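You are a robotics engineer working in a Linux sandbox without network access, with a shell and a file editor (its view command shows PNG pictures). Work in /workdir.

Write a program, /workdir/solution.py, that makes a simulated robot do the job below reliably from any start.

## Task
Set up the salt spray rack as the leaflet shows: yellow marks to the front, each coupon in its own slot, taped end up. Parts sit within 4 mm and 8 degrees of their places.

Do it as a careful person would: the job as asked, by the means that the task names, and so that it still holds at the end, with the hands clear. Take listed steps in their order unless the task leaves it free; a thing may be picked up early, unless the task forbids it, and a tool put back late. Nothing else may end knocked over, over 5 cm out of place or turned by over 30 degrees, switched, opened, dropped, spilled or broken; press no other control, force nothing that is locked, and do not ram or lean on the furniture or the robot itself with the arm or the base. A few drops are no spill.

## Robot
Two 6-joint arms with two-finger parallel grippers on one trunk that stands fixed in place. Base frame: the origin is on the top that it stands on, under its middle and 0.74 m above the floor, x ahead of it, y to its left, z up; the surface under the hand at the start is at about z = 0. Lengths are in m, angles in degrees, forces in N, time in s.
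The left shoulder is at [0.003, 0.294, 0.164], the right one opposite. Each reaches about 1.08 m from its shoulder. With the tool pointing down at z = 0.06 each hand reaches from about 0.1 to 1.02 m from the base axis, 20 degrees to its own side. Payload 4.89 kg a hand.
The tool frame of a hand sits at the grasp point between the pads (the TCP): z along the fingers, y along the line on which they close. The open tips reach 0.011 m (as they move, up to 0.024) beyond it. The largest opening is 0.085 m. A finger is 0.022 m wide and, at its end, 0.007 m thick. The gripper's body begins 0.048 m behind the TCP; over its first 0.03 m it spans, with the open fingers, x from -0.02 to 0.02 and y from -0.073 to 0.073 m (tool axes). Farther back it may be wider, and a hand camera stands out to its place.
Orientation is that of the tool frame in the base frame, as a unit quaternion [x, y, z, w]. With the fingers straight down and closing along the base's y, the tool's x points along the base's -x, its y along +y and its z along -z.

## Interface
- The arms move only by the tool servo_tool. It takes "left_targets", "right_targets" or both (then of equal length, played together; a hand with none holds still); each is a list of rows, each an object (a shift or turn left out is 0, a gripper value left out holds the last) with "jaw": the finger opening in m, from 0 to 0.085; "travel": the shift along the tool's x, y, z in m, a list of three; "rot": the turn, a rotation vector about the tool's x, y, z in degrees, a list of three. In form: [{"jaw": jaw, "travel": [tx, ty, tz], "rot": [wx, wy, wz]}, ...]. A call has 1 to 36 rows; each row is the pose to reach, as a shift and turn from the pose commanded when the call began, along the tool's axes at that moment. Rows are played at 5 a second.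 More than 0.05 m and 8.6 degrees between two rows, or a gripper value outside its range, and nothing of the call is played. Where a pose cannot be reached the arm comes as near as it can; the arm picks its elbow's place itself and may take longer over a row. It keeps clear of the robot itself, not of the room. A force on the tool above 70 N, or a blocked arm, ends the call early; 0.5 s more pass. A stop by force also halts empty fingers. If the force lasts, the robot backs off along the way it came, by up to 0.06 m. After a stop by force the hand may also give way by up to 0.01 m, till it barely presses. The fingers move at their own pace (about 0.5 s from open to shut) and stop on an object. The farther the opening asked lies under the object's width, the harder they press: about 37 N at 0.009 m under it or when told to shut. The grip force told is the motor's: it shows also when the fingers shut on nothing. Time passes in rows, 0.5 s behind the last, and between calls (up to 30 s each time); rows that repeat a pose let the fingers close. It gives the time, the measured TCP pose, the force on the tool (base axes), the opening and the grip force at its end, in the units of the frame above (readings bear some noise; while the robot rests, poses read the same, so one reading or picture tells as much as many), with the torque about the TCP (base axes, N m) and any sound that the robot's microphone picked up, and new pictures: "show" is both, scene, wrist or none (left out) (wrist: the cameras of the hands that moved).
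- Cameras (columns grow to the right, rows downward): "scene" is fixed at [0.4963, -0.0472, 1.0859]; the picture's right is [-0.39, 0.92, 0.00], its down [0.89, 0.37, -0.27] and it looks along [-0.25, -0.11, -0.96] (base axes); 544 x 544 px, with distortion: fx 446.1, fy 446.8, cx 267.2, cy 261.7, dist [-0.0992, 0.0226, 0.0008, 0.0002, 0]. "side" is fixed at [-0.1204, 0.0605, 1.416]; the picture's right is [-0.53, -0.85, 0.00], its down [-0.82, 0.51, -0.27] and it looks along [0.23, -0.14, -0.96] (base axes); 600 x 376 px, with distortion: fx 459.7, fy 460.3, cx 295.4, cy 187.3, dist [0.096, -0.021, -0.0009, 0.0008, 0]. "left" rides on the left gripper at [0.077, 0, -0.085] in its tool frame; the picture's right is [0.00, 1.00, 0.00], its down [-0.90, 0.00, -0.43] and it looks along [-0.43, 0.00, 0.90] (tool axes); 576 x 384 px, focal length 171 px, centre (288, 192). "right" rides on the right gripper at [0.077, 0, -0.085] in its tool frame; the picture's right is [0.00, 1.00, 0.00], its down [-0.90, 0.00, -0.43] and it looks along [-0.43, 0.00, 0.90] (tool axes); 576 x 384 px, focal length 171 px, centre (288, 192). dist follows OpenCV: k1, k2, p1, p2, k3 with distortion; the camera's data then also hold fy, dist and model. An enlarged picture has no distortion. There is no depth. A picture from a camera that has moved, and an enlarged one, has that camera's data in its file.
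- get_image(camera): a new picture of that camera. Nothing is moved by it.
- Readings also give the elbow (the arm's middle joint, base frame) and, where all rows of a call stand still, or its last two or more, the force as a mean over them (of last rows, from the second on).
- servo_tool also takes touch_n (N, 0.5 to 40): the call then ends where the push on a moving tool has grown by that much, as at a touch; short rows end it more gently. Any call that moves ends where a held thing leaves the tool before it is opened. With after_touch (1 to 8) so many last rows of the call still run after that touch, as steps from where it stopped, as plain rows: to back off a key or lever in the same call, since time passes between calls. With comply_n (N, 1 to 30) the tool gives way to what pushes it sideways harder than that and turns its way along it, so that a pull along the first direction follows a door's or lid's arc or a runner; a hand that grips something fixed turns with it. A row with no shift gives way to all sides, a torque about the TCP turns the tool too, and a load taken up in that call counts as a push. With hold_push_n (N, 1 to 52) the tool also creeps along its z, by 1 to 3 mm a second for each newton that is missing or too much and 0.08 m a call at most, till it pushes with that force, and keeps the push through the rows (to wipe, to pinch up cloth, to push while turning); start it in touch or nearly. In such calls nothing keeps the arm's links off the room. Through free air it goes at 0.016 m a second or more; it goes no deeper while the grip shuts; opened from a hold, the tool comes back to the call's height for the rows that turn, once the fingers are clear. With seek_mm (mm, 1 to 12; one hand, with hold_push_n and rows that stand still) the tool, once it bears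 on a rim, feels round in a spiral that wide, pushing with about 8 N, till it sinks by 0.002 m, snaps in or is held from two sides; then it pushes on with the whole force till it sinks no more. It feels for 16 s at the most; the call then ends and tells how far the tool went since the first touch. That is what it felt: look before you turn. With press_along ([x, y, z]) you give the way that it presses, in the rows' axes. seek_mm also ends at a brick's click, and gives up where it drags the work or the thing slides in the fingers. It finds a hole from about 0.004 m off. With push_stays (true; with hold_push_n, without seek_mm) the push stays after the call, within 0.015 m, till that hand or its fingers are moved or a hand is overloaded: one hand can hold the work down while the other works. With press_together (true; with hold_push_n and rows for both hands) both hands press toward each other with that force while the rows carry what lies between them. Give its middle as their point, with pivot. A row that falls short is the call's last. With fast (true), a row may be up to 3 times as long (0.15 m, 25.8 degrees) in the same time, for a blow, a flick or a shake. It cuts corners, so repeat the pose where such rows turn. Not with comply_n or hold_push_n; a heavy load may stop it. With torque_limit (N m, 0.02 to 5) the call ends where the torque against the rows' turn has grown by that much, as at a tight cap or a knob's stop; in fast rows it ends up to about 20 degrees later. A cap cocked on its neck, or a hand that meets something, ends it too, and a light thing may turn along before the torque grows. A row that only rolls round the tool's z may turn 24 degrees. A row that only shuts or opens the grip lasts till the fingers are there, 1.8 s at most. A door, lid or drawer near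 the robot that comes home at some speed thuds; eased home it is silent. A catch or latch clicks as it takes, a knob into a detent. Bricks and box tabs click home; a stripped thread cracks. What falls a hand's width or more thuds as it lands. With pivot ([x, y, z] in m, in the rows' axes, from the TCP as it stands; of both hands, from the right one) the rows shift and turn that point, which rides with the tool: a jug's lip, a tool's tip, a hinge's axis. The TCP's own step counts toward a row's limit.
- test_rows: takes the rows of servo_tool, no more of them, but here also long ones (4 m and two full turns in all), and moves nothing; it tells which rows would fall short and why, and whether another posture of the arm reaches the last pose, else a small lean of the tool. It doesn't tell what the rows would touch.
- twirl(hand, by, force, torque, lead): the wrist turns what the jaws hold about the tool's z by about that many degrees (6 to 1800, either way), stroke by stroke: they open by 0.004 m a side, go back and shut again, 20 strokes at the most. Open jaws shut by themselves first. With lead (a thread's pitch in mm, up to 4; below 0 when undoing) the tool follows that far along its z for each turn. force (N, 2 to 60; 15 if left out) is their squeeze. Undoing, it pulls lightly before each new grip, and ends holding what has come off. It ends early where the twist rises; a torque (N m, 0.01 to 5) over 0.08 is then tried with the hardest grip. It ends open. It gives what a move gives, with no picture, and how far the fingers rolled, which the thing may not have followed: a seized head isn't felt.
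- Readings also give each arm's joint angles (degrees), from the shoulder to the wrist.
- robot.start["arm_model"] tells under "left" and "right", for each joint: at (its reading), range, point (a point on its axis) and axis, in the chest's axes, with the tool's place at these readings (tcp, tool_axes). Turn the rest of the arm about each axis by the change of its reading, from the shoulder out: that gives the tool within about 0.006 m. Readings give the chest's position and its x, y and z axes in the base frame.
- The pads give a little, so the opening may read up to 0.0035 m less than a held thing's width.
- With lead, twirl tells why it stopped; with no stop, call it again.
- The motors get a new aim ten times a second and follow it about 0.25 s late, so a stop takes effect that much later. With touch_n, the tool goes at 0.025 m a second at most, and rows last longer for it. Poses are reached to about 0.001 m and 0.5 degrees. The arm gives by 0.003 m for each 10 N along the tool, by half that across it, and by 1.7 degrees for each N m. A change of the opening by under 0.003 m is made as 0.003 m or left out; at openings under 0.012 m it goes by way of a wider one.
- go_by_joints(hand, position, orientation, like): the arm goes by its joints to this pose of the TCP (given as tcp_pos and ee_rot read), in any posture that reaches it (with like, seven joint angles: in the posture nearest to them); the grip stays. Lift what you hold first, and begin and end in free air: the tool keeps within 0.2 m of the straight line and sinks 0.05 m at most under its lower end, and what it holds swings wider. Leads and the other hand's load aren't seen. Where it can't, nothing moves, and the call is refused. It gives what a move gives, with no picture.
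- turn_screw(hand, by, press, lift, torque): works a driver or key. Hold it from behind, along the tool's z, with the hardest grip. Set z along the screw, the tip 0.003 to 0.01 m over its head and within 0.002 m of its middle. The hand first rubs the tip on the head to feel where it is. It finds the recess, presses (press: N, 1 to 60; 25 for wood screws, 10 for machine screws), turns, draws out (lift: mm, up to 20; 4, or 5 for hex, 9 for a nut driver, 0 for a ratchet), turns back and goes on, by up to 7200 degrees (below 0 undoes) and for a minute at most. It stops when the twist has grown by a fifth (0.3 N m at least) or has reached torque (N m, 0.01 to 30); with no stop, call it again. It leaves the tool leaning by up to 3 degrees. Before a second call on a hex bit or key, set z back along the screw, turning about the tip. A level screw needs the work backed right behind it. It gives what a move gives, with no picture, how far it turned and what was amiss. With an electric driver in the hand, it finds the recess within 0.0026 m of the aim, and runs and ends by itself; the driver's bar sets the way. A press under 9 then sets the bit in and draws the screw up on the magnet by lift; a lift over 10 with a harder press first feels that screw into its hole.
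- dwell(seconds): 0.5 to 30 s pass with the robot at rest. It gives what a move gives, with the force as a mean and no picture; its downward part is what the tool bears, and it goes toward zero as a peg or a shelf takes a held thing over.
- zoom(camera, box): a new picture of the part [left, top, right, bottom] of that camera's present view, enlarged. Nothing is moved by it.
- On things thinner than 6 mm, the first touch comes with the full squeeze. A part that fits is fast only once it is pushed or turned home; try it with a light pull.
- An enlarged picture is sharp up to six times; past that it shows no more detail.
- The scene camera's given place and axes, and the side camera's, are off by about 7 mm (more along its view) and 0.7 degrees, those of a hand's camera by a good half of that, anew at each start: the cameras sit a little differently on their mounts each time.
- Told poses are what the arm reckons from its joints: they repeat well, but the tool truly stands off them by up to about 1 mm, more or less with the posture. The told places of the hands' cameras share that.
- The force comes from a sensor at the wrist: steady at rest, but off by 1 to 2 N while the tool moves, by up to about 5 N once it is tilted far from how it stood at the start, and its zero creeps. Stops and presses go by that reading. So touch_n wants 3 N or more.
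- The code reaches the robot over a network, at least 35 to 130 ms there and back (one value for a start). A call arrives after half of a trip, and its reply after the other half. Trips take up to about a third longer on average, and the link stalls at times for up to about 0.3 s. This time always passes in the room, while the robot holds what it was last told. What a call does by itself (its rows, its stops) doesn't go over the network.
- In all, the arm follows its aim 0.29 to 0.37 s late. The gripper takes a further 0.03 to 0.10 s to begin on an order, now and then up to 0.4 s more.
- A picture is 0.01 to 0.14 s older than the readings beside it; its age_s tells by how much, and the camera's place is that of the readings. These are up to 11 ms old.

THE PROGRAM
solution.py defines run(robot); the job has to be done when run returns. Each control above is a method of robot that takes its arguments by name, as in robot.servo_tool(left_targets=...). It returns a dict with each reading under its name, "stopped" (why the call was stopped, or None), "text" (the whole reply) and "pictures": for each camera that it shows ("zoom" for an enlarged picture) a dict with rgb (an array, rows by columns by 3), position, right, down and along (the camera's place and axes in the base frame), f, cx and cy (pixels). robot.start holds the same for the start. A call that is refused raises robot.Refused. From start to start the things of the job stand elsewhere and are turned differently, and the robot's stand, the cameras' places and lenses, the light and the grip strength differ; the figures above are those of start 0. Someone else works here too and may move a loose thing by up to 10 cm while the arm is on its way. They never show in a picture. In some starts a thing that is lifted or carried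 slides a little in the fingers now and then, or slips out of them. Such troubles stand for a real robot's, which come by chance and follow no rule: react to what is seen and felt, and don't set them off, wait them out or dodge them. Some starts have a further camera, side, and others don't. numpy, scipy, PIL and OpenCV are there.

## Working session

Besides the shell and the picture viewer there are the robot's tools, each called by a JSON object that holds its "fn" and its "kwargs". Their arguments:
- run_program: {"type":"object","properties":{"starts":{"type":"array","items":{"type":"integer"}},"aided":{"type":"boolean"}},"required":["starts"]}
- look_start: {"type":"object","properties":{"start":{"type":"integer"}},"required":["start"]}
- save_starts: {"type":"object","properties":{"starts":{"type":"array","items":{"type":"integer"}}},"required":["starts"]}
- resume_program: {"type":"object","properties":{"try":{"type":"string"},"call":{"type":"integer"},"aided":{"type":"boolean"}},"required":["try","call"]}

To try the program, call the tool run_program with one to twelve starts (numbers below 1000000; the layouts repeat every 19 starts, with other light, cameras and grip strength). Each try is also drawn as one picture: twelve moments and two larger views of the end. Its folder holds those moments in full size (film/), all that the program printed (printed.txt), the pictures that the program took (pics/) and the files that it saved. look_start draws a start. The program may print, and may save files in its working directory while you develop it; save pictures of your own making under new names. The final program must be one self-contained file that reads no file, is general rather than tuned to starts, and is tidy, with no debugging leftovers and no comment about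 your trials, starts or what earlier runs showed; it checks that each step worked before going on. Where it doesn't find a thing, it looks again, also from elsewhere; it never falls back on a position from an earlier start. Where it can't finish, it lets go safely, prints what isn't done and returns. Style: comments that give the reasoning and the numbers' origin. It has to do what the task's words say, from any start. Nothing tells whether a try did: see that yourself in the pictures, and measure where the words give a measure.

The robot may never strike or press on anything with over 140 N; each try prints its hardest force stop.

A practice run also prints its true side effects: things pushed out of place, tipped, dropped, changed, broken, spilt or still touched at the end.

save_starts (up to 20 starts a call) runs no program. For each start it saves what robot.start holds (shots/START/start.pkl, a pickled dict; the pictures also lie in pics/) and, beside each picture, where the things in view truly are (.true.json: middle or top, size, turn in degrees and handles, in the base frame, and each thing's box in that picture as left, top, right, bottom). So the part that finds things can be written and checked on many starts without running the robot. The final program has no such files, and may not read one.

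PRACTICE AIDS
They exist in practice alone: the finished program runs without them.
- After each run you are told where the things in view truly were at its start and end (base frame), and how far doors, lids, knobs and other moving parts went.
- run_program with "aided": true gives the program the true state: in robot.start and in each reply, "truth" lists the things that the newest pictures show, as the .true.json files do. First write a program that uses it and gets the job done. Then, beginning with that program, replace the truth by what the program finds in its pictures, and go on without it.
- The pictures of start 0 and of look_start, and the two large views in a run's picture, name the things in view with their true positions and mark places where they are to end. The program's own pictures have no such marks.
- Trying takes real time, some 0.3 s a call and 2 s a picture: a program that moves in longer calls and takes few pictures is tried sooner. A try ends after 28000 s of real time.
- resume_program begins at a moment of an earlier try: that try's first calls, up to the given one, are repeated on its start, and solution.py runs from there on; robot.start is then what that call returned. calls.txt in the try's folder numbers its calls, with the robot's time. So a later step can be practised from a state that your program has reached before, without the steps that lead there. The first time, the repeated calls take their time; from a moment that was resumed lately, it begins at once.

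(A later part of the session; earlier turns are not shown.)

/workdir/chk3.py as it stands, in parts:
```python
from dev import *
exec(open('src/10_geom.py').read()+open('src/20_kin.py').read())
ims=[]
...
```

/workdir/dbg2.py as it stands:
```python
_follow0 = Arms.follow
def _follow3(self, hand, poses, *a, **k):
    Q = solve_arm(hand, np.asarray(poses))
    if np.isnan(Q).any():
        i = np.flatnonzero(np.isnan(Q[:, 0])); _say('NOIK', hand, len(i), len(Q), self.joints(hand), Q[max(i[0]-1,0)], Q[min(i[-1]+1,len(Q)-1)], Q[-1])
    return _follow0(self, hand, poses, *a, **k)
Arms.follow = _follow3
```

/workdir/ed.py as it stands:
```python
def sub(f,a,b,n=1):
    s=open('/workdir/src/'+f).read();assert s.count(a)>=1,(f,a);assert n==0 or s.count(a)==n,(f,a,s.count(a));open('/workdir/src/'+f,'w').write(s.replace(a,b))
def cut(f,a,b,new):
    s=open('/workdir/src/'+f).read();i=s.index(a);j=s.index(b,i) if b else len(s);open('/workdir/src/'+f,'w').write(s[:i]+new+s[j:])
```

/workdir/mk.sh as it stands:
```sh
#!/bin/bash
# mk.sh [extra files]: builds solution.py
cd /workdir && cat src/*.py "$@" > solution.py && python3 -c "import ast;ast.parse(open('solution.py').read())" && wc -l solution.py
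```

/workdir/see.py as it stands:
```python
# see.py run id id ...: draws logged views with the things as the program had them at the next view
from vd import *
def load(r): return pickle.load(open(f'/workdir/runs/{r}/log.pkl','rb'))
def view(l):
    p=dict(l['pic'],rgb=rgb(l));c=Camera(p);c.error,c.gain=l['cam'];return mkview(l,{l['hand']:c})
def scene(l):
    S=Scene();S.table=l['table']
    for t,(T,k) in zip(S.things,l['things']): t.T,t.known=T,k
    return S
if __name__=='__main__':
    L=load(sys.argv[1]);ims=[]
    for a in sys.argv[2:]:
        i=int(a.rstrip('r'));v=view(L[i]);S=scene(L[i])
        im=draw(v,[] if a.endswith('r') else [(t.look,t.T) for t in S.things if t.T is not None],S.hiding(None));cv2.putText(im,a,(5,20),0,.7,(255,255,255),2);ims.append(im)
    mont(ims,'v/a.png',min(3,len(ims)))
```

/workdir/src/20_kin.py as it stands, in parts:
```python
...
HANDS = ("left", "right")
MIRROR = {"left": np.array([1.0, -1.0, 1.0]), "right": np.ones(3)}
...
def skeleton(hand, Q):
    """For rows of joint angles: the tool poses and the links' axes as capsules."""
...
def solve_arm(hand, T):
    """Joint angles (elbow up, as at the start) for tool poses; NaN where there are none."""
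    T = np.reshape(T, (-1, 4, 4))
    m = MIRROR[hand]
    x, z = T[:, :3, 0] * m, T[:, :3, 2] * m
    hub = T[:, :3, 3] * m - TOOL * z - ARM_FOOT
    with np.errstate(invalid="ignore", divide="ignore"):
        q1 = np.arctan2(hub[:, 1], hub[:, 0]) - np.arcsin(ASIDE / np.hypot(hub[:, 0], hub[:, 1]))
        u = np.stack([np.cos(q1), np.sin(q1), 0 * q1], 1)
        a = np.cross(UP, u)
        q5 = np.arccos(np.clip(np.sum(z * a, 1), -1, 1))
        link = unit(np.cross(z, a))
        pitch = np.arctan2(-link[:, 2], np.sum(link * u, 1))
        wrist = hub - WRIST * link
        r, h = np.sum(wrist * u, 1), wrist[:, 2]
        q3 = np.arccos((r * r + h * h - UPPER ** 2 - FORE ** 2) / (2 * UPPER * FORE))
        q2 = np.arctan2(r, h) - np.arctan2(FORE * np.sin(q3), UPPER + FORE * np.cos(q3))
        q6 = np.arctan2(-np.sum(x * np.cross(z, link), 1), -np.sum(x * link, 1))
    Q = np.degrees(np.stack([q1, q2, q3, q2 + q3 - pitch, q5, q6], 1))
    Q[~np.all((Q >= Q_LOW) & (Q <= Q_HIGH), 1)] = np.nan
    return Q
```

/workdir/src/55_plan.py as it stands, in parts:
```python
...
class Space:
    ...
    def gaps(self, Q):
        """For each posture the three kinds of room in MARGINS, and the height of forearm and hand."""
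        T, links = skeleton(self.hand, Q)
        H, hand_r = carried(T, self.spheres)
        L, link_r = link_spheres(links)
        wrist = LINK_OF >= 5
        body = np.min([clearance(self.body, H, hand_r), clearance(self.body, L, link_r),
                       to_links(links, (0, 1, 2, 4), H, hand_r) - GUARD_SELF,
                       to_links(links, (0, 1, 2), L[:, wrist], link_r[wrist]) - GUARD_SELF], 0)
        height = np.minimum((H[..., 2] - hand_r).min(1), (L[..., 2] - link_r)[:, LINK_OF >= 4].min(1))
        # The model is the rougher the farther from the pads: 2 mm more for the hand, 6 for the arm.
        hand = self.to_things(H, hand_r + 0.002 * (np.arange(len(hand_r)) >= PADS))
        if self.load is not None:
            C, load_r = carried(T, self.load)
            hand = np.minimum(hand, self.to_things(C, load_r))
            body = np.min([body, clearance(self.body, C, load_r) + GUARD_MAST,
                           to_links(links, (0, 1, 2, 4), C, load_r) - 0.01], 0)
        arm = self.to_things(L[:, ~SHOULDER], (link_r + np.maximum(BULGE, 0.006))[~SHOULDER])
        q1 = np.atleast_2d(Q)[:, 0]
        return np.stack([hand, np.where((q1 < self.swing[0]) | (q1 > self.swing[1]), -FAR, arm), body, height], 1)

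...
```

```bash
cd /workdir && export OMP_NUM_THREADS=1 && python3 - <<'E'
from ed import *
sub('20_kin.py',"    Q = np.degrees(np.stack([q1, q2,","    Q = np.degrees(np.stack([np.arctan2(u[:, 1], u[:, 0]), q2,")
sub('55_plan.py',"""        height = np.minimum((H[..., 2]""","""        # A wrist that came over the first joint's axis would make the arm whip round.
        ahead = np.cross(links[:, 1, 1] - links[:, 1, 0], links[:, 6, 1] - links[:, 1, 0])[:, 2] / 0.155
        body = np.minimum(body, -MIRROR[self.hand][1] * ahead - 0.07)
        height = np.minimum((H[..., 2]""")
E
./mk.sh devtail.py dbg2.py; python3 - <<'E'
exec(open('/workdir/solution.py').read().split('# ======================= development')[0])
for h in HANDS:
    T,l=skeleton(h,np.array([[150,-40,90,50,90,0.],[0,0,50,50,90,0]]))
    print(-MIRROR[h][1]*np.cross(l[:,1,1]-l[:,1,0],l[:,6,1]-l[:,1,0])[:,2]/.155, solve_arm(h,T))
E
python3 fake.py 17 3 | cut -c1-230
```

```text
2067 solution.py
[0.12710469 0.40028942] [[ 1.50000000e+02 -4.00000000e+01  9.00000000e+01  5.00000000e+01
   9.00000000e+01  1.27222187e-14]
 [ 0.00000000e+00 -9.54166404e-15  5.00000000e+01  5.00000000e+01
   9.00000000e+01 -0.00000000e+00]]
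[0.12710469 0.40028942] [[ 1.50000000e+02 -4.00000000e+01  9.00000000e+01  5.00000000e+01
   9.00000000e+01  1.27222187e-14]
 [ 0.00000000e+00 -9.54166404e-15  5.00000000e+01  5.00000000e+01
   9.00000000e+01 -0.00000000e+00]]
3 0 14s 439 comb:r1.6 comb:r2.0 red:r0.4 purp:r0.7 nick:l1.1 blac:l1.3 gree:r0.7 bras:r0.7 coll:r0.2 coll:r0.6 funn:r0.2 funn:l0.5 [] NOROUTE
17 0 15s 484 comb:r2.2 comb:l6.0 purp:l1.9 blac:l8.4D red:r3.7 blac:r6.5F nick:r8.8F gree:r0.5 bras:r6.5F coll:r0.5 coll:r1.1 funn:r0.3 funn:r0.3 [] 
```

```bash
cd /workdir && ./mk.sh devtail.py
```

```text
2060 solution.py
```

{"fn": "run_program", "kwargs": {"starts": [17,2,9,14,16,6], "aided": true}}

```text
start 17: the program ran to its end; ended at 1583 s after 884 calls; force stops 0; side effects: none; picture: runs/016_start17/film.png
truly, at the start (base frame, m): salt rack base middle [0.171, 0.245, 0.017], turned 5.0 degrees; brass test coupon middle [0.426, 0.477, 0.042], turned -114.0 degrees; black test coupon middle [0.398, 0.579, 0.042], turned -114.0 degrees; red test coupon middle [0.393, 0.402, 0.042], turned -114.0 degrees; green test coupon middle [0.331, 0.429, 0.042], turned -114.0 degrees; nickel test coupon middle [0.46, 0.551, 0.042], turned -114.0 degrees; purple test coupon middle [0.364, 0.504, 0.042], turned -114.0 degrees; slotted comb middle [0.287, -0.24, 0.013], turned -101.0 degrees; fog collector middle [0.259, -0.01, 0.038], turned -143.0 degrees; fog funnel middle [0.137, 0.074, 0.036], turned -53.0 degrees; slotted comb middle [0.019, -0.116, 0.013], turned 135.0 degrees; fog collector middle [0.272, -0.114, 0.038], turned 41.0 degrees; fog funnel middle [0.315, 0.074, 0.036], turned 10.0 degrees; coupon stand middle [0.395, 0.49, 0.01], turned -114.0 degrees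; leaflet middle [0.6, 0.037, 0.133], turned -88.0 degrees; funnel rest middle [0.41, -0.16, 0.017], turned -90.0 degrees
truly, at the end (base frame, m): salt rack base middle [0.171, 0.245, 0.017], turned 5.0 degrees; brass test coupon middle [0.43, 0.475, 0.042], turned -113.0 degrees; black test coupon middle [0.126, 0.252, 0.058], turned 5.0 degrees; red test coupon middle [0.123, 0.282, 0.058], turned -175.0 degrees; green test coupon middle [0.335, 0.426, 0.042], turned -113.0 degrees; nickel test coupon middle [0.38, 0.359, 0.041], turned 67.0 degrees; purple test coupon middle [0.21, 0.29, 0.058], turned 5.0 degrees; slotted comb middle [0.214, 0.25, 0.031], turned 5.0 degrees; fog collector middle [0.259, -0.01, 0.038], turned -143.0 degrees; fog funnel middle [0.137, 0.074, 0.036], turned -53.0 degrees; slotted comb middle [0.127, 0.241, 0.031], turned 5.0 degrees; fog collector middle [0.272, -0.114, 0.038], turned 41.0 degrees; fog funnel middle [0.315, 0.074, 0.036], turned 10.0 degrees
Trouble: the comb is not between the fingers.
Trouble: the red does not fit in as it is held.
Trouble: the nickel does not go in.
Trouble: there is no nickel that can be taken.
Trouble: there is no nickel that can be taken.
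Trouble: there is no nickel that can be taken.
Trouble: there is no nickel that can be taken.
Trouble: there is no nickel that can be taken.
Trouble: there is no nickel that can be taken.
Trouble: there is no nickel that can be taken.
Trouble: there is no nickel that can be taken.
Trouble: there is no nickel that can be taken.
Trouble: there is no nickel that can be taken.
Trouble: there is no nickel that can be taken.
Trouble: there is no nickel that can be taken.
Trouble: there is no nickel that can be taken.
Not in place: nickel, brass, green, collector, collector, funnel, funnel.

start 2: the program ran to its end; ended at 1430 s after 773 calls; force stops 1, the hardest at 90 N; side effects: none; picture: runs/016_start2/film.png
truly, at the start (base frame, m): salt rack base middle [0.315, 0.004, 0.017], turned -101.0 degrees; brass test coupon middle [0.175, 0.208, 0.042], turned -90.0 degrees; black test coupon middle [0.107, 0.29, 0.042], turned -90.0 degrees; red test coupon middle [0.174, 0.126, 0.042], turned -90.0 degrees; green test coupon middle [0.106, 0.126, 0.042], turned -90.0 degrees; nickel test coupon middle [0.175, 0.29, 0.042], turned -90.0 degrees; purple test coupon middle [0.107, 0.208, 0.042], turned -90.0 degrees; slotted comb middle [0.108, -0.092, 0.013], turned -47.0 degrees; fog collector middle [0.315, -0.482, 0.038], turned -43.0 degrees; fog funnel middle [0.252, -0.285, 0.036], turned 166.0 degrees; slotted comb middle [0.13, -0.279, 0.013], turned -141.0 degrees; fog collector middle [0.523, -0.262, 0.038], turned 70.0 degrees; fog funnel middle [0.456, -0.408, 0.036], turned 35.0 degrees; leaflet middle [0.549, 0.081, 0.133], turned -94.0 degrees; funnel rest middle [0.36, -0.31, 0.017], turned -90.0 degrees
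truly, at the end (base frame, m): salt rack base middle [0.315, 0.004, 0.017], turned -101.0 degrees; brass test coupon middle [0.175, 0.208, 0.042], turned -90.0 degrees; black test coupon middle [0.334, 0.033, 0.063], turned 51.0 degrees; red test coupon middle [0.364, 0.039, 0.058], turned -101.0 degrees; green test coupon middle [0.107, 0.126, 0.042], turned -90.0 degrees; nickel test coupon middle [0.317, -0.04, 0.058], turned -101.0 degrees; purple test coupon middle [0.346, -0.046, 0.058], turned -101.0 degrees; slotted comb middle [0.307, -0.039, 0.031], turned -101.0 degrees; fog collector middle [0.315, -0.482, 0.038], turned -43.0 degrees; fog funnel middle [0.252, -0.285, 0.036], turned 166.0 degrees; slotted comb middle [0.324, 0.047, 0.031], turned -101.0 degrees; fog collector middle [0.523, -0.262, 0.038], turned 70.0 degrees; fog funnel middle [0.456, -0.408, 0.036], turned 35.0 degrees
Trouble: the leaflet or the base is not in view.
Trouble: stopped in row 6 (left hand): the force on the tool passed its limit at 90 N (the readings are from after the stop); the commanded pose is now the measured one.
Trouble: the jaws did not shut on the black as they should.
Trouble: there is no black that can be taken.
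Trouble: there is no black that can be taken.
Trouble: there is no black that can be taken.
Trouble: there is no black that can be taken.
Trouble: there is no black that can be taken.
Trouble: there is no black that can be taken.
Trouble: there is no black that can be taken.
Trouble: there is no black that can be taken.
Trouble: there is no black that can be taken.
Trouble: there is no black that can be taken.
Trouble: there is no black that can be taken.
Trouble: there is no black that can be taken.
Not in place: black, brass, green, collector, collector, funnel, funnel.

start 9: the program ran to its end; ended at 1230 s after 685 calls; force stops 0; side effects: none; picture: runs/016_start9/film.png
truly, at the start (base frame, m): salt rack base middle [0.163, 0.013, 0.017], turned 101.0 degrees; brass test coupon middle [0.249, 0.337, 0.042], turned -80.0 degrees; black test coupon middle [0.168, 0.406, 0.042], turned -80.0 degrees; red test coupon middle [0.263, 0.256, 0.042], turned -80.0 degrees; green test coupon middle [0.196, 0.244, 0.042], turned -80.0 degrees; nickel test coupon middle [0.235, 0.417, 0.042], turned -80.0 degrees; purple test coupon middle [0.182, 0.325, 0.042], turned -80.0 degrees; slotted comb middle [0.382, -0.021, 0.013], turned 7.0 degrees; fog collector middle [0.114, -0.306, 0.038], turned 139.0 degrees; fog funnel middle [0.499, -0.202, 0.036], turned -86.0 degrees; slotted comb middle [0.267, -0.384, 0.013], turned 56.0 degrees; fog collector middle [0.344, -0.142, 0.038], turned -38.0 degrees; fog funnel middle [0.356, -0.242, 0.036], turned 51.0 degrees; leaflet middle [0.6, 0.15, 0.133], turned -95.0 degrees; funnel rest middle [0.41, -0.26, 0.017], turned -90.0 degrees
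truly, at the end (base frame, m): salt rack base middle [0.163, 0.013, 0.017], turned 101.0 degrees; brass test coupon middle [0.191, -0.027, 0.058], turned -79.0 degrees; black test coupon middle [0.162, -0.033, 0.058], turned -79.0 degrees; red test coupon middle [0.132, -0.038, 0.058], turned -79.0 degrees; green test coupon middle [0.175, 0.06, 0.058], turned -79.0 degrees; nickel test coupon middle [0.145, 0.055, 0.058], turned -79.0 degrees; purple test coupon middle [0.116, 0.049, 0.058], turned -79.0 degrees; slotted comb middle [0.172, -0.03, 0.031], turned 101.0 degrees; fog collector middle [0.14, 0.135, 0.056], turned 14.0 degrees; fog funnel middle [0.14, 0.136, 0.103], turned -40.0 degrees; slotted comb middle [0.155, 0.057, 0.031], turned 101.0 degrees; fog collector middle [0.187, -0.11, 0.056], turned -12.0 degrees; fog funnel middle [0.187, -0.109, 0.103], turned 80.0 degrees; leaflet middle [0.618, 0.155, 0.133], turned -99.0 degrees
Trouble: the jaws did not shut on the black as they should.
Trouble: the jaws did not shut on the black as they should.
Trouble: the jaws did not shut on the black as they should.
The rack is set up.

start 14: the program ran to its end; ended at 1906 s after 1067 calls; force stops 0; side effects: none; picture: runs/016_start14/film.png
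truly, at the start (base frame, m): salt rack base middle [0.152, 0.186, 0.017], turned 4.0 degrees; brass test coupon middle [0.281, 0.452, 0.042], turned -84.0 degrees; black test coupon middle [0.205, 0.526, 0.042], turned -84.0 degrees; red test coupon middle [0.29, 0.37, 0.042], turned -84.0 degrees; green test coupon middle [0.222, 0.363, 0.042], turned -84.0 degrees; nickel test coupon middle [0.273, 0.533, 0.042], turned -84.0 degrees; purple test coupon middle [0.213, 0.445, 0.042], turned -84.0 degrees; slotted comb middle [0.149, -0.162, 0.013], turned -86.0 degrees; fog collector middle [0.233, -0.008, 0.038], turned -62.0 degrees; fog funnel middle [0.313, -0.255, 0.036], turned -74.0 degrees; slotted comb middle [0.379, -0.069, 0.013], turned 45.0 degrees; fog collector middle [0.418, -0.235, 0.038], turned -55.0 degrees; fog funnel middle [0.306, -0.402, 0.036], turned 114.0 degrees; leaflet middle [0.562, 0.089, 0.133], turned -91.0 degrees; coupon stand middle [0.247, 0.448, 0.01], turned -84.0 degrees
truly, at the end (base frame, m): salt rack base middle [0.152, 0.186, 0.017], turned 4.0 degrees; brass test coupon middle [0.109, 0.164, 0.058], turned 4.0 degrees; black test coupon middle [0.108, 0.194, 0.058], turned 4.0 degrees; red test coupon middle [0.104, 0.224, 0.058], turned -176.0 degrees; green test coupon middle [0.197, 0.169, 0.058], turned -176.0 degrees; nickel test coupon middle [0.195, 0.199, 0.058], turned 4.0 degrees; purple test coupon middle [0.192, 0.229, 0.058], turned -176.0 degrees; slotted comb middle [0.107, 0.184, 0.031], turned 4.0 degrees; fog collector middle [0.277, 0.195, 0.056], turned -59.0 degrees; fog funnel middle [0.277, 0.195, 0.103], turned -15.0 degrees; slotted comb middle [0.196, 0.189, 0.031], turned 4.0 degrees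; fog collector middle [0.027, 0.177, 0.056], turned -64.0 degrees; fog funnel middle [0.027, 0.178, 0.103], turned -126.0 degrees
Trouble: there is no funnel that can be taken.
Trouble: there is no funnel that can be taken.
Trouble: there is no funnel that can be taken.
Trouble: the collector is not where it was.
The rack is set up.

start 16: the program ran to its end; ended at 1622 s after 814 calls; force stops 0; side effects: none; picture: runs/016_start16/film.png
truly, at the start (base frame, m): salt rack base middle [0.365, -0.048, 0.017], turned -86.0 degrees; brass test coupon middle [0.203, 0.221, 0.042], turned -69.0 degrees; black test coupon middle [0.111, 0.273, 0.042], turned -69.0 degrees; red test coupon middle [0.232, 0.144, 0.042], turned -69.0 degrees; green test coupon middle [0.169, 0.12, 0.042], turned -69.0 degrees; nickel test coupon middle [0.175, 0.297, 0.042], turned -69.0 degrees; purple test coupon middle [0.14, 0.197, 0.042], turned -69.0 degrees; slotted comb middle [0.288, -0.344, 0.013], turned -166.0 degrees; fog collector middle [0.485, -0.331, 0.038], turned -124.0 degrees; fog funnel middle [0.403, -0.565, 0.036], turned 163.0 degrees; slotted comb middle [0.078, -0.117, 0.013], turned -142.0 degrees; fog collector middle [0.184, -0.416, 0.038], turned 0.0 degrees; fog funnel middle [0.507, -0.45, 0.036], turned -8.0 degrees; funnel rest middle [0.41, -0.36, 0.017], turned -90.0 degrees; leaflet middle [0.591, -0.049, 0.133], turned -83.0 degrees
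truly, at the end (base frame, m): salt rack base middle [0.365, -0.048, 0.017], turned -86.0 degrees; brass test coupon middle [0.342, -0.006, 0.058], turned -86.0 degrees; black test coupon middle [0.372, -0.003, 0.058], turned 94.0 degrees; red test coupon middle [0.401, -0.002, 0.058], turned -86.0 degrees; green test coupon middle [0.349, -0.094, 0.058], turned -86.0 degrees; nickel test coupon middle [0.379, -0.091, 0.058], turned 94.0 degrees; purple test coupon middle [0.409, -0.09, 0.058], turned -86.0 degrees; slotted comb middle [0.361, -0.005, 0.031], turned -86.0 degrees; fog collector middle [0.374, -0.173, 0.056], turned -91.0 degrees; fog funnel middle [0.356, 0.076, 0.103], turned -107.0 degrees; slotted comb middle [0.369, -0.093, 0.031], turned -86.0 degrees; fog collector middle [0.356, 0.076, 0.056], turned -100.0 degrees; fog funnel middle [0.374, -0.173, 0.103], turned 38.0 degrees
Trouble: the red is not seen between the fingers.
The rack is set up.

start 6: the program ran to its end; ended at 1043 s after 589 calls; force stops 0; side effects: none; picture: runs/016_start6/film.png
truly, at the start (base frame, m): salt rack base middle [0.229, 0.035, 0.017], turned -145.0 degrees; brass test coupon middle [0.332, 0.374, 0.042], turned -58.0 degrees; black test coupon middle [0.231, 0.407, 0.042], turned -58.0 degrees; red test coupon middle [0.376, 0.305, 0.042], turned -58.0 degrees; green test coupon middle [0.319, 0.268, 0.042], turned -58.0 degrees; nickel test coupon middle [0.289, 0.443, 0.042], turned -58.0 degrees; purple test coupon middle [0.275, 0.337, 0.042], turned -58.0 degrees; slotted comb middle [0.075, -0.211, 0.013], turned -40.0 degrees; fog collector middle [0.286, -0.457, 0.038], turned -88.0 degrees; fog funnel middle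 [0.202, -0.369, 0.036], turned 103.0 degrees; slotted comb middle [0.302, -0.335, 0.013], turned -164.0 degrees; fog collector middle [0.229, -0.227, 0.038], turned 139.0 degrees; fog funnel middle [0.602, -0.286, 0.036], turned 63.0 degrees; leaflet middle [0.591, 0.011, 0.133], turned -92.0 degrees; funnel rest middle [0.41, -0.26, 0.017], turned -90.0 degrees; coupon stand middle [0.304, 0.356, 0.01], turned -58.0 degrees
truly, at the end (base frame, m): salt rack base middle [0.229, 0.035, 0.017], turned -145.0 degrees; brass test coupon middle [0.254, 0.076, 0.058], turned -145.0 degrees; black test coupon middle [0.272, 0.052, 0.058], turned -145.0 degrees; red test coupon middle [0.288, 0.026, 0.058], turned -145.0 degrees; green test coupon middle [0.181, 0.025, 0.058], turned -145.0 degrees; nickel test coupon middle [0.199, 0.001, 0.058], turned -145.0 degrees; purple test coupon middle [0.216, -0.024, 0.058], turned -145.0 degrees; slotted comb middle [0.193, 0.009, 0.031], turned -145.0 degrees; fog collector middle [0.333, 0.106, 0.056], turned -6.0 degrees; fog funnel middle [0.126, -0.037, 0.103], turned 14.0 degrees; slotted comb middle [0.265, 0.06, 0.031], turned -145.0 degrees; fog collector middle [0.126, -0.036, 0.056], turned 141.0 degrees; fog funnel middle [0.333, 0.107, 0.103], turned 105.0 degrees
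The rack is set up.
```

```bash
cd /workdir; grep -v "refit -> .* ok" runs/016_start17/log.txt | cut -c1-190 | head -150
```

```text
   0.0  survey 
  33.5   find -> stand True 0.21 [0, 1, 2, 3, 4, 5, 6, 7, 8, 9] [402, 493, 10] tilt 0 yaw -114 ERR [ 7.2  2.6 -0.1] true tilt 0 yaw -114 
  80.5   find -> stand True 0.20 [0, 1, 2, 3, 4, 5, 6, 7, 8, 9, 10, 11, 12, 13, 14, 15, 16, 17, 18, 19, 20, 21] [392, 495, 10] tilt 0 yaw 66 ERR [-2.5  4.9 -0.1] true tilt 0 yaw -114 
  80.5   find -> leaflet True 0.36 [0, 1, 2, 3, 4, 5, 6, 7, 8, 9, 10, 11, 12, 13, 14, 15, 16, 17, 18, 19, 20, 21] [580, 39, 132] tilt 0 yaw -88 
  80.5   find -> base True 0.25 [0, 1, 2, 3, 4, 5, 6, 7, 8, 9, 10, 11, 12, 13, 14, 15, 16, 17, 18, 19, 20, 21] [172, 248, 17] tilt 0 yaw 5 ERR [0.7 2.6 0. ] true tilt 0 yaw 5 
  80.5   find -> rest True 0.20 [0, 1, 2, 3, 4, 5, 6, 7, 8, 9, 10, 11, 12, 13, 14, 15, 16, 17, 18, 19, 20, 21] [409, -159, 17] tilt 0 yaw 90 ERR [-0.9  1.1  0. ] true tilt 0 yaw -90 
  80.5   find -> comb True 0.27 [0, 1, 2, 3, 4, 5, 6, 7, 8, 9, 10, 11, 12, 13, 14, 15, 16, 17, 18, 19, 20, 21] [291, -239, 13] tilt 0 yaw -101 ERR [3.5 0.8 0.2] true tilt 0 yaw -101 
  80.5   find -> comb True 0.20 [0, 1, 2, 3, 4, 5, 6, 7, 8, 9, 10, 11, 12, 13, 14, 15, 16, 17, 18, 19, 20, 21] [19, -109, 13] tilt 0 yaw 134 ERR [-0.1  7.3  0.2] true tilt 0 yaw 135 
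  80.5   find -> funnel True 0.66 [0, 1, 2, 3, 4, 5, 6, 7, 8, 9, 10, 11, 12, 13, 14, 15, 16, 17, 18, 19, 20, 21] [314, 75, 36] tilt 0 yaw 0 ERR [-0.8  0.8 -0. ] true tilt 0 yaw 10 
  80.5   find -> funnel True 0.43 [0, 1, 2, 3, 4, 5, 6, 7, 8, 9, 10, 11, 12, 13, 14, 15, 16, 17, 18, 19, 20, 21] [136, 75, 36] tilt 0 yaw 0 ERR [-1.4  1.3  0. ] true tilt 0 yaw -53 
  80.5   find -> collector True 0.43 [0, 1, 2, 3, 4, 5, 6, 7, 8, 9, 10, 11, 12, 13, 14, 15, 16, 17, 18, 19, 20, 21] [272, -114, 37] tilt 0 yaw 0 ERR [-0.3 -0.3 -0.8] true tilt 0 yaw 41 
  80.5   find -> collector True 0.40 [0, 1, 2, 3, 4, 5, 6, 7, 8, 9, 10, 11, 12, 13, 14, 15, 16, 17, 18, 19, 20, 21] [258, -10, 37] tilt 0 yaw 0 ERR [-1.2  0.2 -0.8] true tilt 0 yaw -143 
 107.8   drive -> NO ROUTE left [-51.  -22.1  96.6  64.1 104.3 126.2] [ 75.  -20.   70.   50.   90.  126.2] [3s]
 107.8   drive -> NO ROUTE left [-51.  -22.1  96.6  64.1 104.3 126.2] [ 90.  -20.   70.   50.   90.  126.2] [3s]
 107.8   drive -> NO ROUTE left [-51.  -22.1  96.6  64.1 104.3 126.2] [105.  -20.   95.   75.   90.  126.2] [3s]
 165.9  survey -> table [-0.1, 0.75, -0.525, 0.82] left [-2.  -4.   8.5  0.1 -0.3 -0.4] right [-2.8 -4.1 -0.5  0.2  0.1 -0.2]
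          leaflet True [579, 37, 132] tilt 0 yaw -88
          base True [171, 246, 17] tilt 0 yaw 5 ERR [0.1 0.6 0. ] true tilt 0 yaw 5
          stand True [395, 491, 10] tilt 0 yaw 66 ERR [ 0.   0.9 -0.1] true tilt 0 yaw -114
          rest True [409, -160, 17] tilt 0 yaw 90
          comb True [286, -240, 13] tilt 0 yaw -101 ERR [-0.7  0.3  0.2] true tilt 0 yaw -101
          comb True [19, -115, 13] tilt 0 yaw 135 ERR [-0.3  0.6  0.2] true tilt 0 yaw 135
          funnel True [314, 75, 36] tilt 0 yaw -2 ERR [-0.7  0.8 -0. ] true tilt 0 yaw 10
          funnel True [136, 75, 36] tilt 0 yaw 2 ERR [-0.9  1.1  0. ] true tilt 0 yaw -53
          collector True [272, -114, 37] tilt 0 yaw 4 ERR [-0.3 -0.2 -0.8] true tilt 0 yaw 41
          collector True [258, -10, 37] tilt 0 yaw 0 ERR [-1.1  0.2 -0.8] true tilt 0 yaw -143
          red True [393, 402, 41] tilt 1 yaw 66 ERR [-0.4  0.1 -0.5] true tilt 0 yaw -114
          purple True [364, 505, 42] tilt 1 yaw 66 ERR [-0.2  0.9 -0.5] true tilt 0 yaw -114
          black True [398, 579, 42] tilt 0 yaw 66 ERR [-0.4  0.2 -0.3] true tilt 0 yaw -114
          nickel True [460, 551, 42] tilt 0 yaw 66 ERR [-0.2  0.1 -0.4] true tilt 0 yaw -114
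          brass True [426, 477, 41] tilt 0 yaw 66 ERR [ 0.1  0.  -0.5] true tilt 0 yaw -114
          green True [331, 430, 41] tilt 0 yaw 66 ERR [-0.5  1.1 -0.6] true tilt 0 yaw -114 [42s]
 165.9  pick comb right cost 2.2 g0 w58 lean 0/0  call 74
 205.3   refit -> comb FAILED 0.23 [31, 32] [287, -240, 12] tilt 0 yaw -101 ERR [ 79.6 -32.9  -0.8] true tilt 0 yaw -105 
 205.3   TROUBLE the comb is not between the fingers
 205.3  recover call 93
 210.3  search comb call 95
 226.3   find -> comb True 0.59 [33, 34, 35] [206, -207, 12] tilt 1 yaw -105 ERR [-1.4 -0.2 -0.5] true tilt 0 yaw -105 
 226.3   inspect comb
 247.5    find -> comb True 0.65 [36, 37, 38] [206, -207, 13] tilt 0 yaw -105 ERR [-0.7 -0.1 -0.4] true tilt 0 yaw -105 
 247.5   inspect -> True [206, -207, 13] tilt 0 yaw -105 ERR [-0.7 -0.1 -0.4] true tilt 0 yaw -105 
 247.5  search -> True [206, -207, 13] tilt 0 yaw -105 ERR [-0.7 -0.1 -0.4] true tilt 0 yaw -105 [2s]
 247.5  pick comb left cost 2.5 g5 w58 lean 15/15  call 114
 284.8   held 0.56 [42]  [-0.4  0.3  0.2] [ 0.1 -0.2  0.2]  [-0.6 -0.3 -0.1] true tilt 0 yaw -105
 284.8  put comb  call 133
 294.6   held 0.46 [43]  [ 0.3 -0.1  0.2] [0.1 0.2 0.1]  [ 0.1 -0.1  0.1] true tilt 0 yaw 5
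 299.6   held 0.48 [45]  [0.3 0.  0.1] [0.  0.2 0.1]  [0.3 0.4 0.5] true tilt 1 yaw 6
 306.2   insert True short by 6.9 call 146
 309.6   judge True [ 0.2  0.1 -0.2] 0.8
 309.6  put -> filled 
 309.6  pick comb right cost 6.5 g61 w58 lean 30/30  call 149
 338.3   held 0.58 [50]  [-0.1  0.1  0.2] [ 0.1 -0.1 -0. ]  [-1.  -0.  -0.2] true tilt 0 yaw 135
 338.3  put comb  call 166
 354.1   held 0.46 [51]  [-0.1 -0.1  0.1] [-0.1 -0.1 -0.1]  [-0.3  0.3 -0.8] true tilt 1 yaw 5
 359.2   held 0.49 [53]  [ 0.1 -0.2  0. ] [-0.1  0.1 -0.2]  [-0.1  0.6 -0.5] true tilt 1 yaw 5
 365.3   insert True short by 11.8 call 181
 365.3   held 0.46 [54]  [0.2 0.1 0.1] [-0.1  0.3 -0. ]  [-0.7  1.2 -0. ] true tilt 1 yaw 5
 370.7   held 0.46 [55]  [-0.2 -0.1 -0.1] [ 0.2 -0.2  0.2]  [ 0.   0.6 -0.5] true tilt 1 yaw 5
 377.5   insert True short by 6.4 call 191
 381.1   judge True [-0.6  0.4 -0.3] 0.5
 381.1  put -> filled [3s]
 381.1  pick purple left cost 2.0 g6 w50 lean 31/10  call 194
 412.1   held 0.55 [60] SLID [-9.2  0.  -2.3] [  0.2 -13.2   0.6]  [ 8.2 -3.3 -2.4] true tilt 0 yaw -114
 412.1  put purple  call 213
 419.8   held 0.55 [61]  [-1.2  0.1  0.8] [ 0.2 -0.6 -0.4]  [ 1.2 -9.8 -2.7] true tilt 7 yaw -175
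 424.7   held 0.59 [63]  [ 0.1 -0.2  0.4] [-0.2  0.5 -0. ]  [ 1.3 -9.6 -2.7] true tilt 6 yaw -175
 430.8   insert True short by 26.7 call 226
 430.8   held 0.71 [64]  [ 0.3  0.1 -0.5] [-0.1 -0.2 -0.1]  [  1.2 -10.1  -2.4] true tilt 7 yaw -174
 436.1   held 0.57 [65]  [ 1.7  0.5 -1.9] [-0.2 -0.3 -0.1]  [ 1.  -8.7 -0.5] true tilt 6 yaw -175
 443.7   insert True short by 11.3 call 236
 443.7   held 0.60 [66] SLID [-4.4 -0.6  0.5] [ 0.1  0.5 -0. ]  [  1.5 -13.2  -2.2] true tilt 1 yaw -175
 447.2   refit -> purple FAILED 0.28 [67] [212, 290, 58] tilt 23 yaw 5 ERR [  0.5 -10.1  -4.9] true tilt 1 yaw -175 
 447.2   inspect purple
 464.2    find -> purple True 0.57 [68, 69, 70] [210, 300, 62] tilt 1 yaw -175 ERR [-0.8  0.3 -0.8] true tilt 1 yaw -175 
 464.2   inspect -> True [210, 300, 62] tilt 1 yaw -175 ERR [-0.8  0.3 -0.8] true tilt 1 yaw -175 [3s]
 464.2  put -> NOT FILLED [5s]
 464.2  pick purple right cost 0.6 g0 w50 lean 1/20  call 248
 503.4   held 0.45 [74]  [-0.9 -0.4  0.8] [ 0.5  0.6 -0.2]  [-0.4  0.1 -1.3] true tilt 1 yaw -175
 503.4  put purple  call 269
 520.1   held 0.74 [75]  [-0.3  0.2 -0. ] [-0.  -0.   0.1]  [ 0.2 -0.  -1.1] true tilt 20 yaw 6
 522.3   held 0.72 [77]  [0.1 0.1 0.1] [-0.   0.1 -0.1]  [-0.1  0.4 -1.5] true tilt 20 yaw 5
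 530.7   insert True short by 5.1 call 281
 533.6   judge True [-0.1 -0.  -0.1] 0.2
 533.6  put -> filled 
 533.6  detour -> black None 
 533.6  detour -> black 8.5 [2s]
 533.6  pick black left cost 8.5 g6 w50 lean 30/30 DETOUR call 284
 563.7   held 0.45 [82]  [-1.   0.7  2.3] [-0.   1.   0.2]  [ 0.3  0.8 -1.6] true tilt 0 yaw -114
 563.7  put black ASIDE call 300
 566.1   held 0.53 [83]  [ 0.3  0.  -0.1] [-0.1  0.  -0.1]  [ 0.9  1.3 -1.8] true tilt 0 yaw -114
 571.0   held 0.63 [85]  [-0.   0.1  0. ] [0.1 0.  0.1]  [ 0.8  1.5 -1.2] true tilt 0 yaw -114
 578.5   insert True short by 6.0 call 311
 581.9   inspect black
 595.7    find -> black True 0.57 [87, 88, 89] [364, 505, 42] tilt 0 yaw -115 ERR [-0.2  0.2 -0.2] true tilt 0 yaw -114 
 595.7   inspect -> True [364, 505, 42] tilt 0 yaw -114 ERR [-0.2  0.2 -0.2] true tilt 0 yaw -114 [2s]
 595.7  detour -> nickel None 
 595.7  detour -> nickel None [3s]
 595.7  pick red left cost 3.8 g15 w50 lean 51/30  call 321
 621.6   held 0.76 [93] SLID [5.1 0.4 5. ] [ 0.2 10.2  0.4]  [-6.7  3.2  0.6] true tilt 1 yaw -114
 621.6  put red  call 334
 621.6   TROUBLE the red does not fit in as it is held
 621.6  recover call 334
 621.6   held 0.77 [94]  [-0.1  0.1 -0.1] [-0.  -0.3 -0.1]  [-6.5  3.2  0.5] true tilt 1 yaw -114
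 621.6   put red ASIDE call 335
 624.8    held 0.75 [95]  [ 0.4 -0.2  0.1] [-0.   0.4  0.1]  [-6.5  3.3 -1. ] true tilt 10 yaw -114
 629.7    held 0.79 [97]  [-0.2 -0.  -0.3] [-0.  -0.6 -0. ]  [-5.6  2.9 -0.8] true tilt 11 yaw -114
 637.4    insert True short by 6.0 call 346
 640.7    refit -> red FAILED 0.19 [98] [393, 403, 42] tilt 0 yaw 66 ERR [ 2.1 -0.4 19.6] true tilt 90 yaw -114 
 640.7    inspect red
 653.6     find -> red True 0.62 [99, 100, 101] [391, 404, 22] tilt 90 yaw -114 ERR [-0.   0.8 -0.3] true tilt 90 yaw -114 
 653.6    inspect -> True [391, 404, 22] tilt 90 yaw -114 ERR [-0.   0.8 -0.3] true tilt 90 yaw -114 
 659.6  pick red right cost 8.2 g70 w50 lean 30/40  call 358
 680.5   insert False short by 0.9 call 368
 684.6   held 0.58 [105]  [ 0.4 -0.1  0.2] [-0.3  0.3 -0.3]  [ 1.   0.5 -0.4] true tilt 90 yaw -114
 684.6  put red  call 371
 696.6   held 0.81 [106]  [-0.1  0.2  0.3] [-0.5 -0.6 -0.4]  [ 0.1  0.4 -0.1] true tilt 19 yaw -174
 701.3   held 0.81 [108]  [-0.  -0.3 -0. ] [0.2 0.3 0. ]  [ 0.   0.3 -0.6] true tilt 21 yaw -176
 709.5   insert True short by 5.7 call 385
 712.9   judge True [-0.4  0.2 -0.3] 1.7
 712.9  put -> filled 
 712.9  pick black right cost 6.5 g43 w4 lean 30/36  call 388
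 734.5   held 0.53 [113]  [-1.  -0.5  0.9] [-0.2 -0.3  0. ]  [ 0.8 -0.1 -0.5] true tilt 1 yaw -114
 734.5  put black  call 404
 748.4   held 0.51 [114] SLID [-4.1  0.2  4.5] [ 0.  -1.3 -0.4]  [-5.2 -1.5 -2.2] true tilt 20 yaw 5
 753.1   held 0.54 [116] SLID [ 4.1 -0.1 -4.4] [-0.   1.6  0. ]  [ 0.3  0.4 -0.3] true tilt 20 yaw 5
 761.4   insert True short by 6.1 call 418
 764.4   judge True [1.6 0.  0.4] 0.4
 764.4  put -> filled 
 764.4  pick nickel right cost 8.8 g81 w4 lean 45/48  call 421
 788.7   held 0.48 [121]  [-0.5 -0.2  0.5] [-0.6 -0.2 -0.6]  [ 0.8 -0.3 -0.2] true tilt 0 yaw -113
 788.7  put nickel  call 438
 806.3   held 0.55 [122] SLID [ 1.5  0.2 -3.2] [ 0.  12.5 -0.4]  [3.2 1.3 0.5] true tilt 20 yaw 5
 813.8   held 0.56 [124] SLID [-11.5  -0.2  -4.4] [ 0.1 -0.7  0.3]  [-0.4  4.6 11.9] true tilt 23 yaw 0
 820.1   insert True short by 26.7 call 454
 820.1   held 0.53 [125] SLID [-4.5  0.  -5.7] [ 0.2  1.7 -0.1]  [ 4.9  5.3 13.3] true tilt 30 yaw -3
 825.4   held 0.60 [126]  [ 2.6 -0.2 -0.3] [ -0.3 -12.1  -0. ]  [ 7.6  4.8 10.5] true tilt 31 yaw -4
 832.6   insert True short by 29.3 call 464
 832.6   held 0.44 [127]  [ 1.2  0.4 -1.2] [-0.6  3.6 -0.2]  [9.2 4.  7.5] true tilt 30 yaw -4
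 839.6   held 0.49 [128] SLID [-7.3  0.3  1.7] [-0.3 -1.6 -0.5]  [ 3.7  3.8 10.9] true tilt 32 yaw -5
 845.5   insert True short by 30.7 call 474
 845.5   held 0.51 [129] SLID [ 1.1 -0.1  8.5] [ 0.4 -0.9  0.8]  [-1.8  1.4  3.4] true tilt 34 yaw -6
 850.8   held 0.49 [130] SLID [-4.5  0.2 -7.2] [-0.5  1.3 -0.5]  [ 1.   4.3 11.1] true tilt 33 yaw -5
 855.5   insert True short by 31.4 call 483
 855.5   held 0.53 [131]  [ 2.8 -0.1  0.6] [-0.1 -0.2  0. ]  [2.4 3.8 9.1] true tilt 34 yaw -6
 860.7   held 0.56 [132] SLID [3.9 0.1 4.4] [ 0.2 -1.5  0.3]  [1.7 1.7 3. ] true tilt 34 yaw -6
 867.5   insert True short by 22.5 call 493
 867.5   held 0.57 [133] SLID [-3.   0.2  1.8] [-0.4  0.3  0.1]  [-1.9  1.5  3.6] true tilt 34 yaw -6
 872.9   held 0.53 [134] SLID [ 2.4 -0.3 -2. ] [0.3 0.1 0. ]  [1.9 2.2 3.3] true tilt 34 yaw -6
 879.6   insert True short by 22.4 call 503
 879.6   held 0.45 [135] SLID [-0.  -0.2 -3.8] [ 0.4  1.4 -0.7]  [5.  2.  5.9] true tilt 34 yaw -6
```

```bash
cd /workdir && export OMP_NUM_THREADS=1 && grep -v "refit -> .* ok" runs/016_start17/log.txt | cut -c1-170 | sed -n '151,200p'; python3 see.py 016_start17 60r 61r 93r 121r 122r 124r 61 93 124
```

```text
 886.4   held 0.54 [136]  [-0.   0.2  1.8] [ -1.  -10.6  -0.2]  [3.5 1.7 4.8] true tilt 35 yaw -7
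 893.6   insert True short by 26.7 call 513
 893.6   held 0.56 [137]  [-1.1  0.2  1.2] [-0.5 -1.2  0.7]  [1.  1.8 4.2] true tilt 28 yaw -3
 898.9   held 0.60 [138]  [-2.4  0.1 -0.7] [ 0.1 -1.8 -0.2]  [-0.1  2.1  6.4] true tilt 26 yaw -2
 903.4   insert True short by 28.1 call 522
 903.4   held 0.62 [139] SLID [ 2.9 -0.3 -0.8] [ 0.2  2.6 -0.3]  [2.1 1.3 5.8] true tilt 26 yaw -2
 906.5   held 0.62 [140]  [-0.1  0.  -0. ] [ 0.1 -0.1 -0.2]  [2.5 2.5 4.9] true tilt 28 yaw -4
 912.8   insert True short by 26.0 call 530
 912.8   held 0.55 [141] SLID [ 2.2 -0.2 -3.1] [-0.1  0.9  0.2]  [6.5 1.9 5.9] true tilt 27 yaw -3
 918.2   held 0.55 [142]  [-2.   0.   1.5] [ 0.1 -3.2  0. ]  [3.3 2.8 5.6] true tilt 28 yaw -4
 924.2   insert True short by 29.3 call 540
 924.2   held 0.61 [143]  [-0.8  0.2  1.8] [-0.3  1.5  0.5]  [1.5 2.1 5.2] true tilt 27 yaw -2
 925.5   TROUBLE the nickel does not go in
 925.5  recover call 542
 925.5   held 0.62 [144]  [-0.4  0.2  0.3] [-0.2 -0.5  0.1]  [1.5 2.4 5.6] true tilt 27 yaw -3
 925.5   put nickel ASIDE call 543
 939.4    held 0.62 [145]  [ 0.2 -0.7  0.9] [ 0.7 -0.9 -1. ]  [-0.8 -0.6  4.5] true tilt 20 yaw -115
 944.2    held 0.61 [147]  [ 0.4  0.2 -1.6] [ 0.1  2.6 -0.1]  [-0.7 -1.9  6.5] true tilt 19 yaw -116
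 948.0    insert True short by 21.6 call 555
 948.0    held 0.59 [148]  [ 0.4  0.1 -0.4] [-0.3 -0.   0.5]  [-1.5 -3.1  6.3] true tilt 22 yaw -116
 953.4    held 0.69 [149]  [-0.2  0.   0.5] [ 0.1  0.2 -0.1]  [-1.7 -2.1  5.5] true tilt 21 yaw -115
 959.7    insert True short by 21.0 call 565
 959.7    held 0.61 [150]  [ 0.8  0.  -1.6] [-0.  -0.5 -0. ]  [-1.7 -3.2  6.5] true tilt 22 yaw -116
 963.8    held 0.62 [151]  [-1.5 -0.4  1.3] [ 0.3  0.2 -0.4]  [-0.6 -2.2  5.7] true tilt 22 yaw -116
 970.0    insert True short by 21.9 call 574
 970.0    held 0.59 [152] SLID [ 2.9  0.3 -1.7] [-0.3  0.   0.4]  [-2.7 -4.7  6.1] true tilt 22 yaw -115
 975.3    held 0.64 [153] SLID [-2.7 -0.1  2.1] [ 0.2 -0.  -0.2]  [-1.7 -2.4  5.1] true tilt 22 yaw -116
 981.6    insert True short by 20.4 call 584
 981.6    held 0.65 [154]  [ 1.1  0.2 -0.7] [-0.3 -0.2  0.3]  [-2.  -3.2  5.2] true tilt 22 yaw -116
 987.0    held 0.63 [155]  [-0.9 -0.3  0.8] [ 0.3 -0.1 -0.3]  [-0.8 -2.4  5.1] true tilt 21 yaw -115
 993.4    insert True short by 20.8 call 594
 993.4    held 0.62 [156]  [ 1.8  0.  -2.2] [-0.1  0.3  0.1]  [-2.6 -4.6  6.3] true tilt 22 yaw -116
 998.7    held 0.62 [157]  [-1.7  0.1  2. ] [-0.   0.2  0. ]  [-1.2 -2.2  5.3] true tilt 22 yaw -116
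1005.0    insert True short by 21.2 call 604
1005.0    held 0.66 [158]  [ 0.6 -0.1 -0.5] [-0.1 -0.4  0.3]  [-0.9 -2.9  6. ] true tilt 22 yaw -115
1010.4    held 0.56 [159]  [-0.5 -0.2  0.3] [ 0.4 -0.  -0.5]  [-1.5 -2.7  5.9] true tilt 22 yaw -116
1016.7    insert True short by 22.2 call 614
1016.7    held 0.58 [160] SLID [ 4.3  0.1 -2.8] [-0.4 -1.9  0.3]  [-3.5 -6.9  5.5] true tilt 22 yaw -115
1022.4    held 0.63 [161] SLID [-4.5  0.1  3.1] [ 0.1  1.9 -0.1]  [-1.2 -1.6  6.2] true tilt 19 yaw -115
1028.9    insert True short by 20.3 call 624
1028.9    held 0.65 [162]  [ 1.  -0.  -0.7] [-0.2 -0.   0.2]  [-1.6 -3.6  6. ] true tilt 22 yaw -115
1034.2    held 0.61 [163]  [-0.9  0.2  0.5] [ 0.2  0.  -0.3]  [-1.3 -1.7  6. ] true tilt 22 yaw -115
1040.7    insert True short by 21.8 call 634
1040.7    held 0.61 [164]  [ 1.4 -0.  -1.1] [-0.2  0.2  0.4]  [-2.5 -4.3  5.6] true tilt 22 yaw -115
1046.3    held 0.59 [165]  [-1.1 -0.2  1.1] [ 0.3 -0.2 -0.5]  [-1.6 -2.2  5.5] true tilt 22 yaw -115
1052.7    insert True short by 20.9 call 644
1052.7    held 0.65 [166] SLID [ 2.6 -0.2 -1.7] [-0.1 -0.2  0.3]  [-3.  -6.   5.5] true tilt 22 yaw -115
1054.1    TROUBLE the nickel does not go in
1055.6   TOUCH True short by 68.0 call 647
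1061.3  search stand call 650
```

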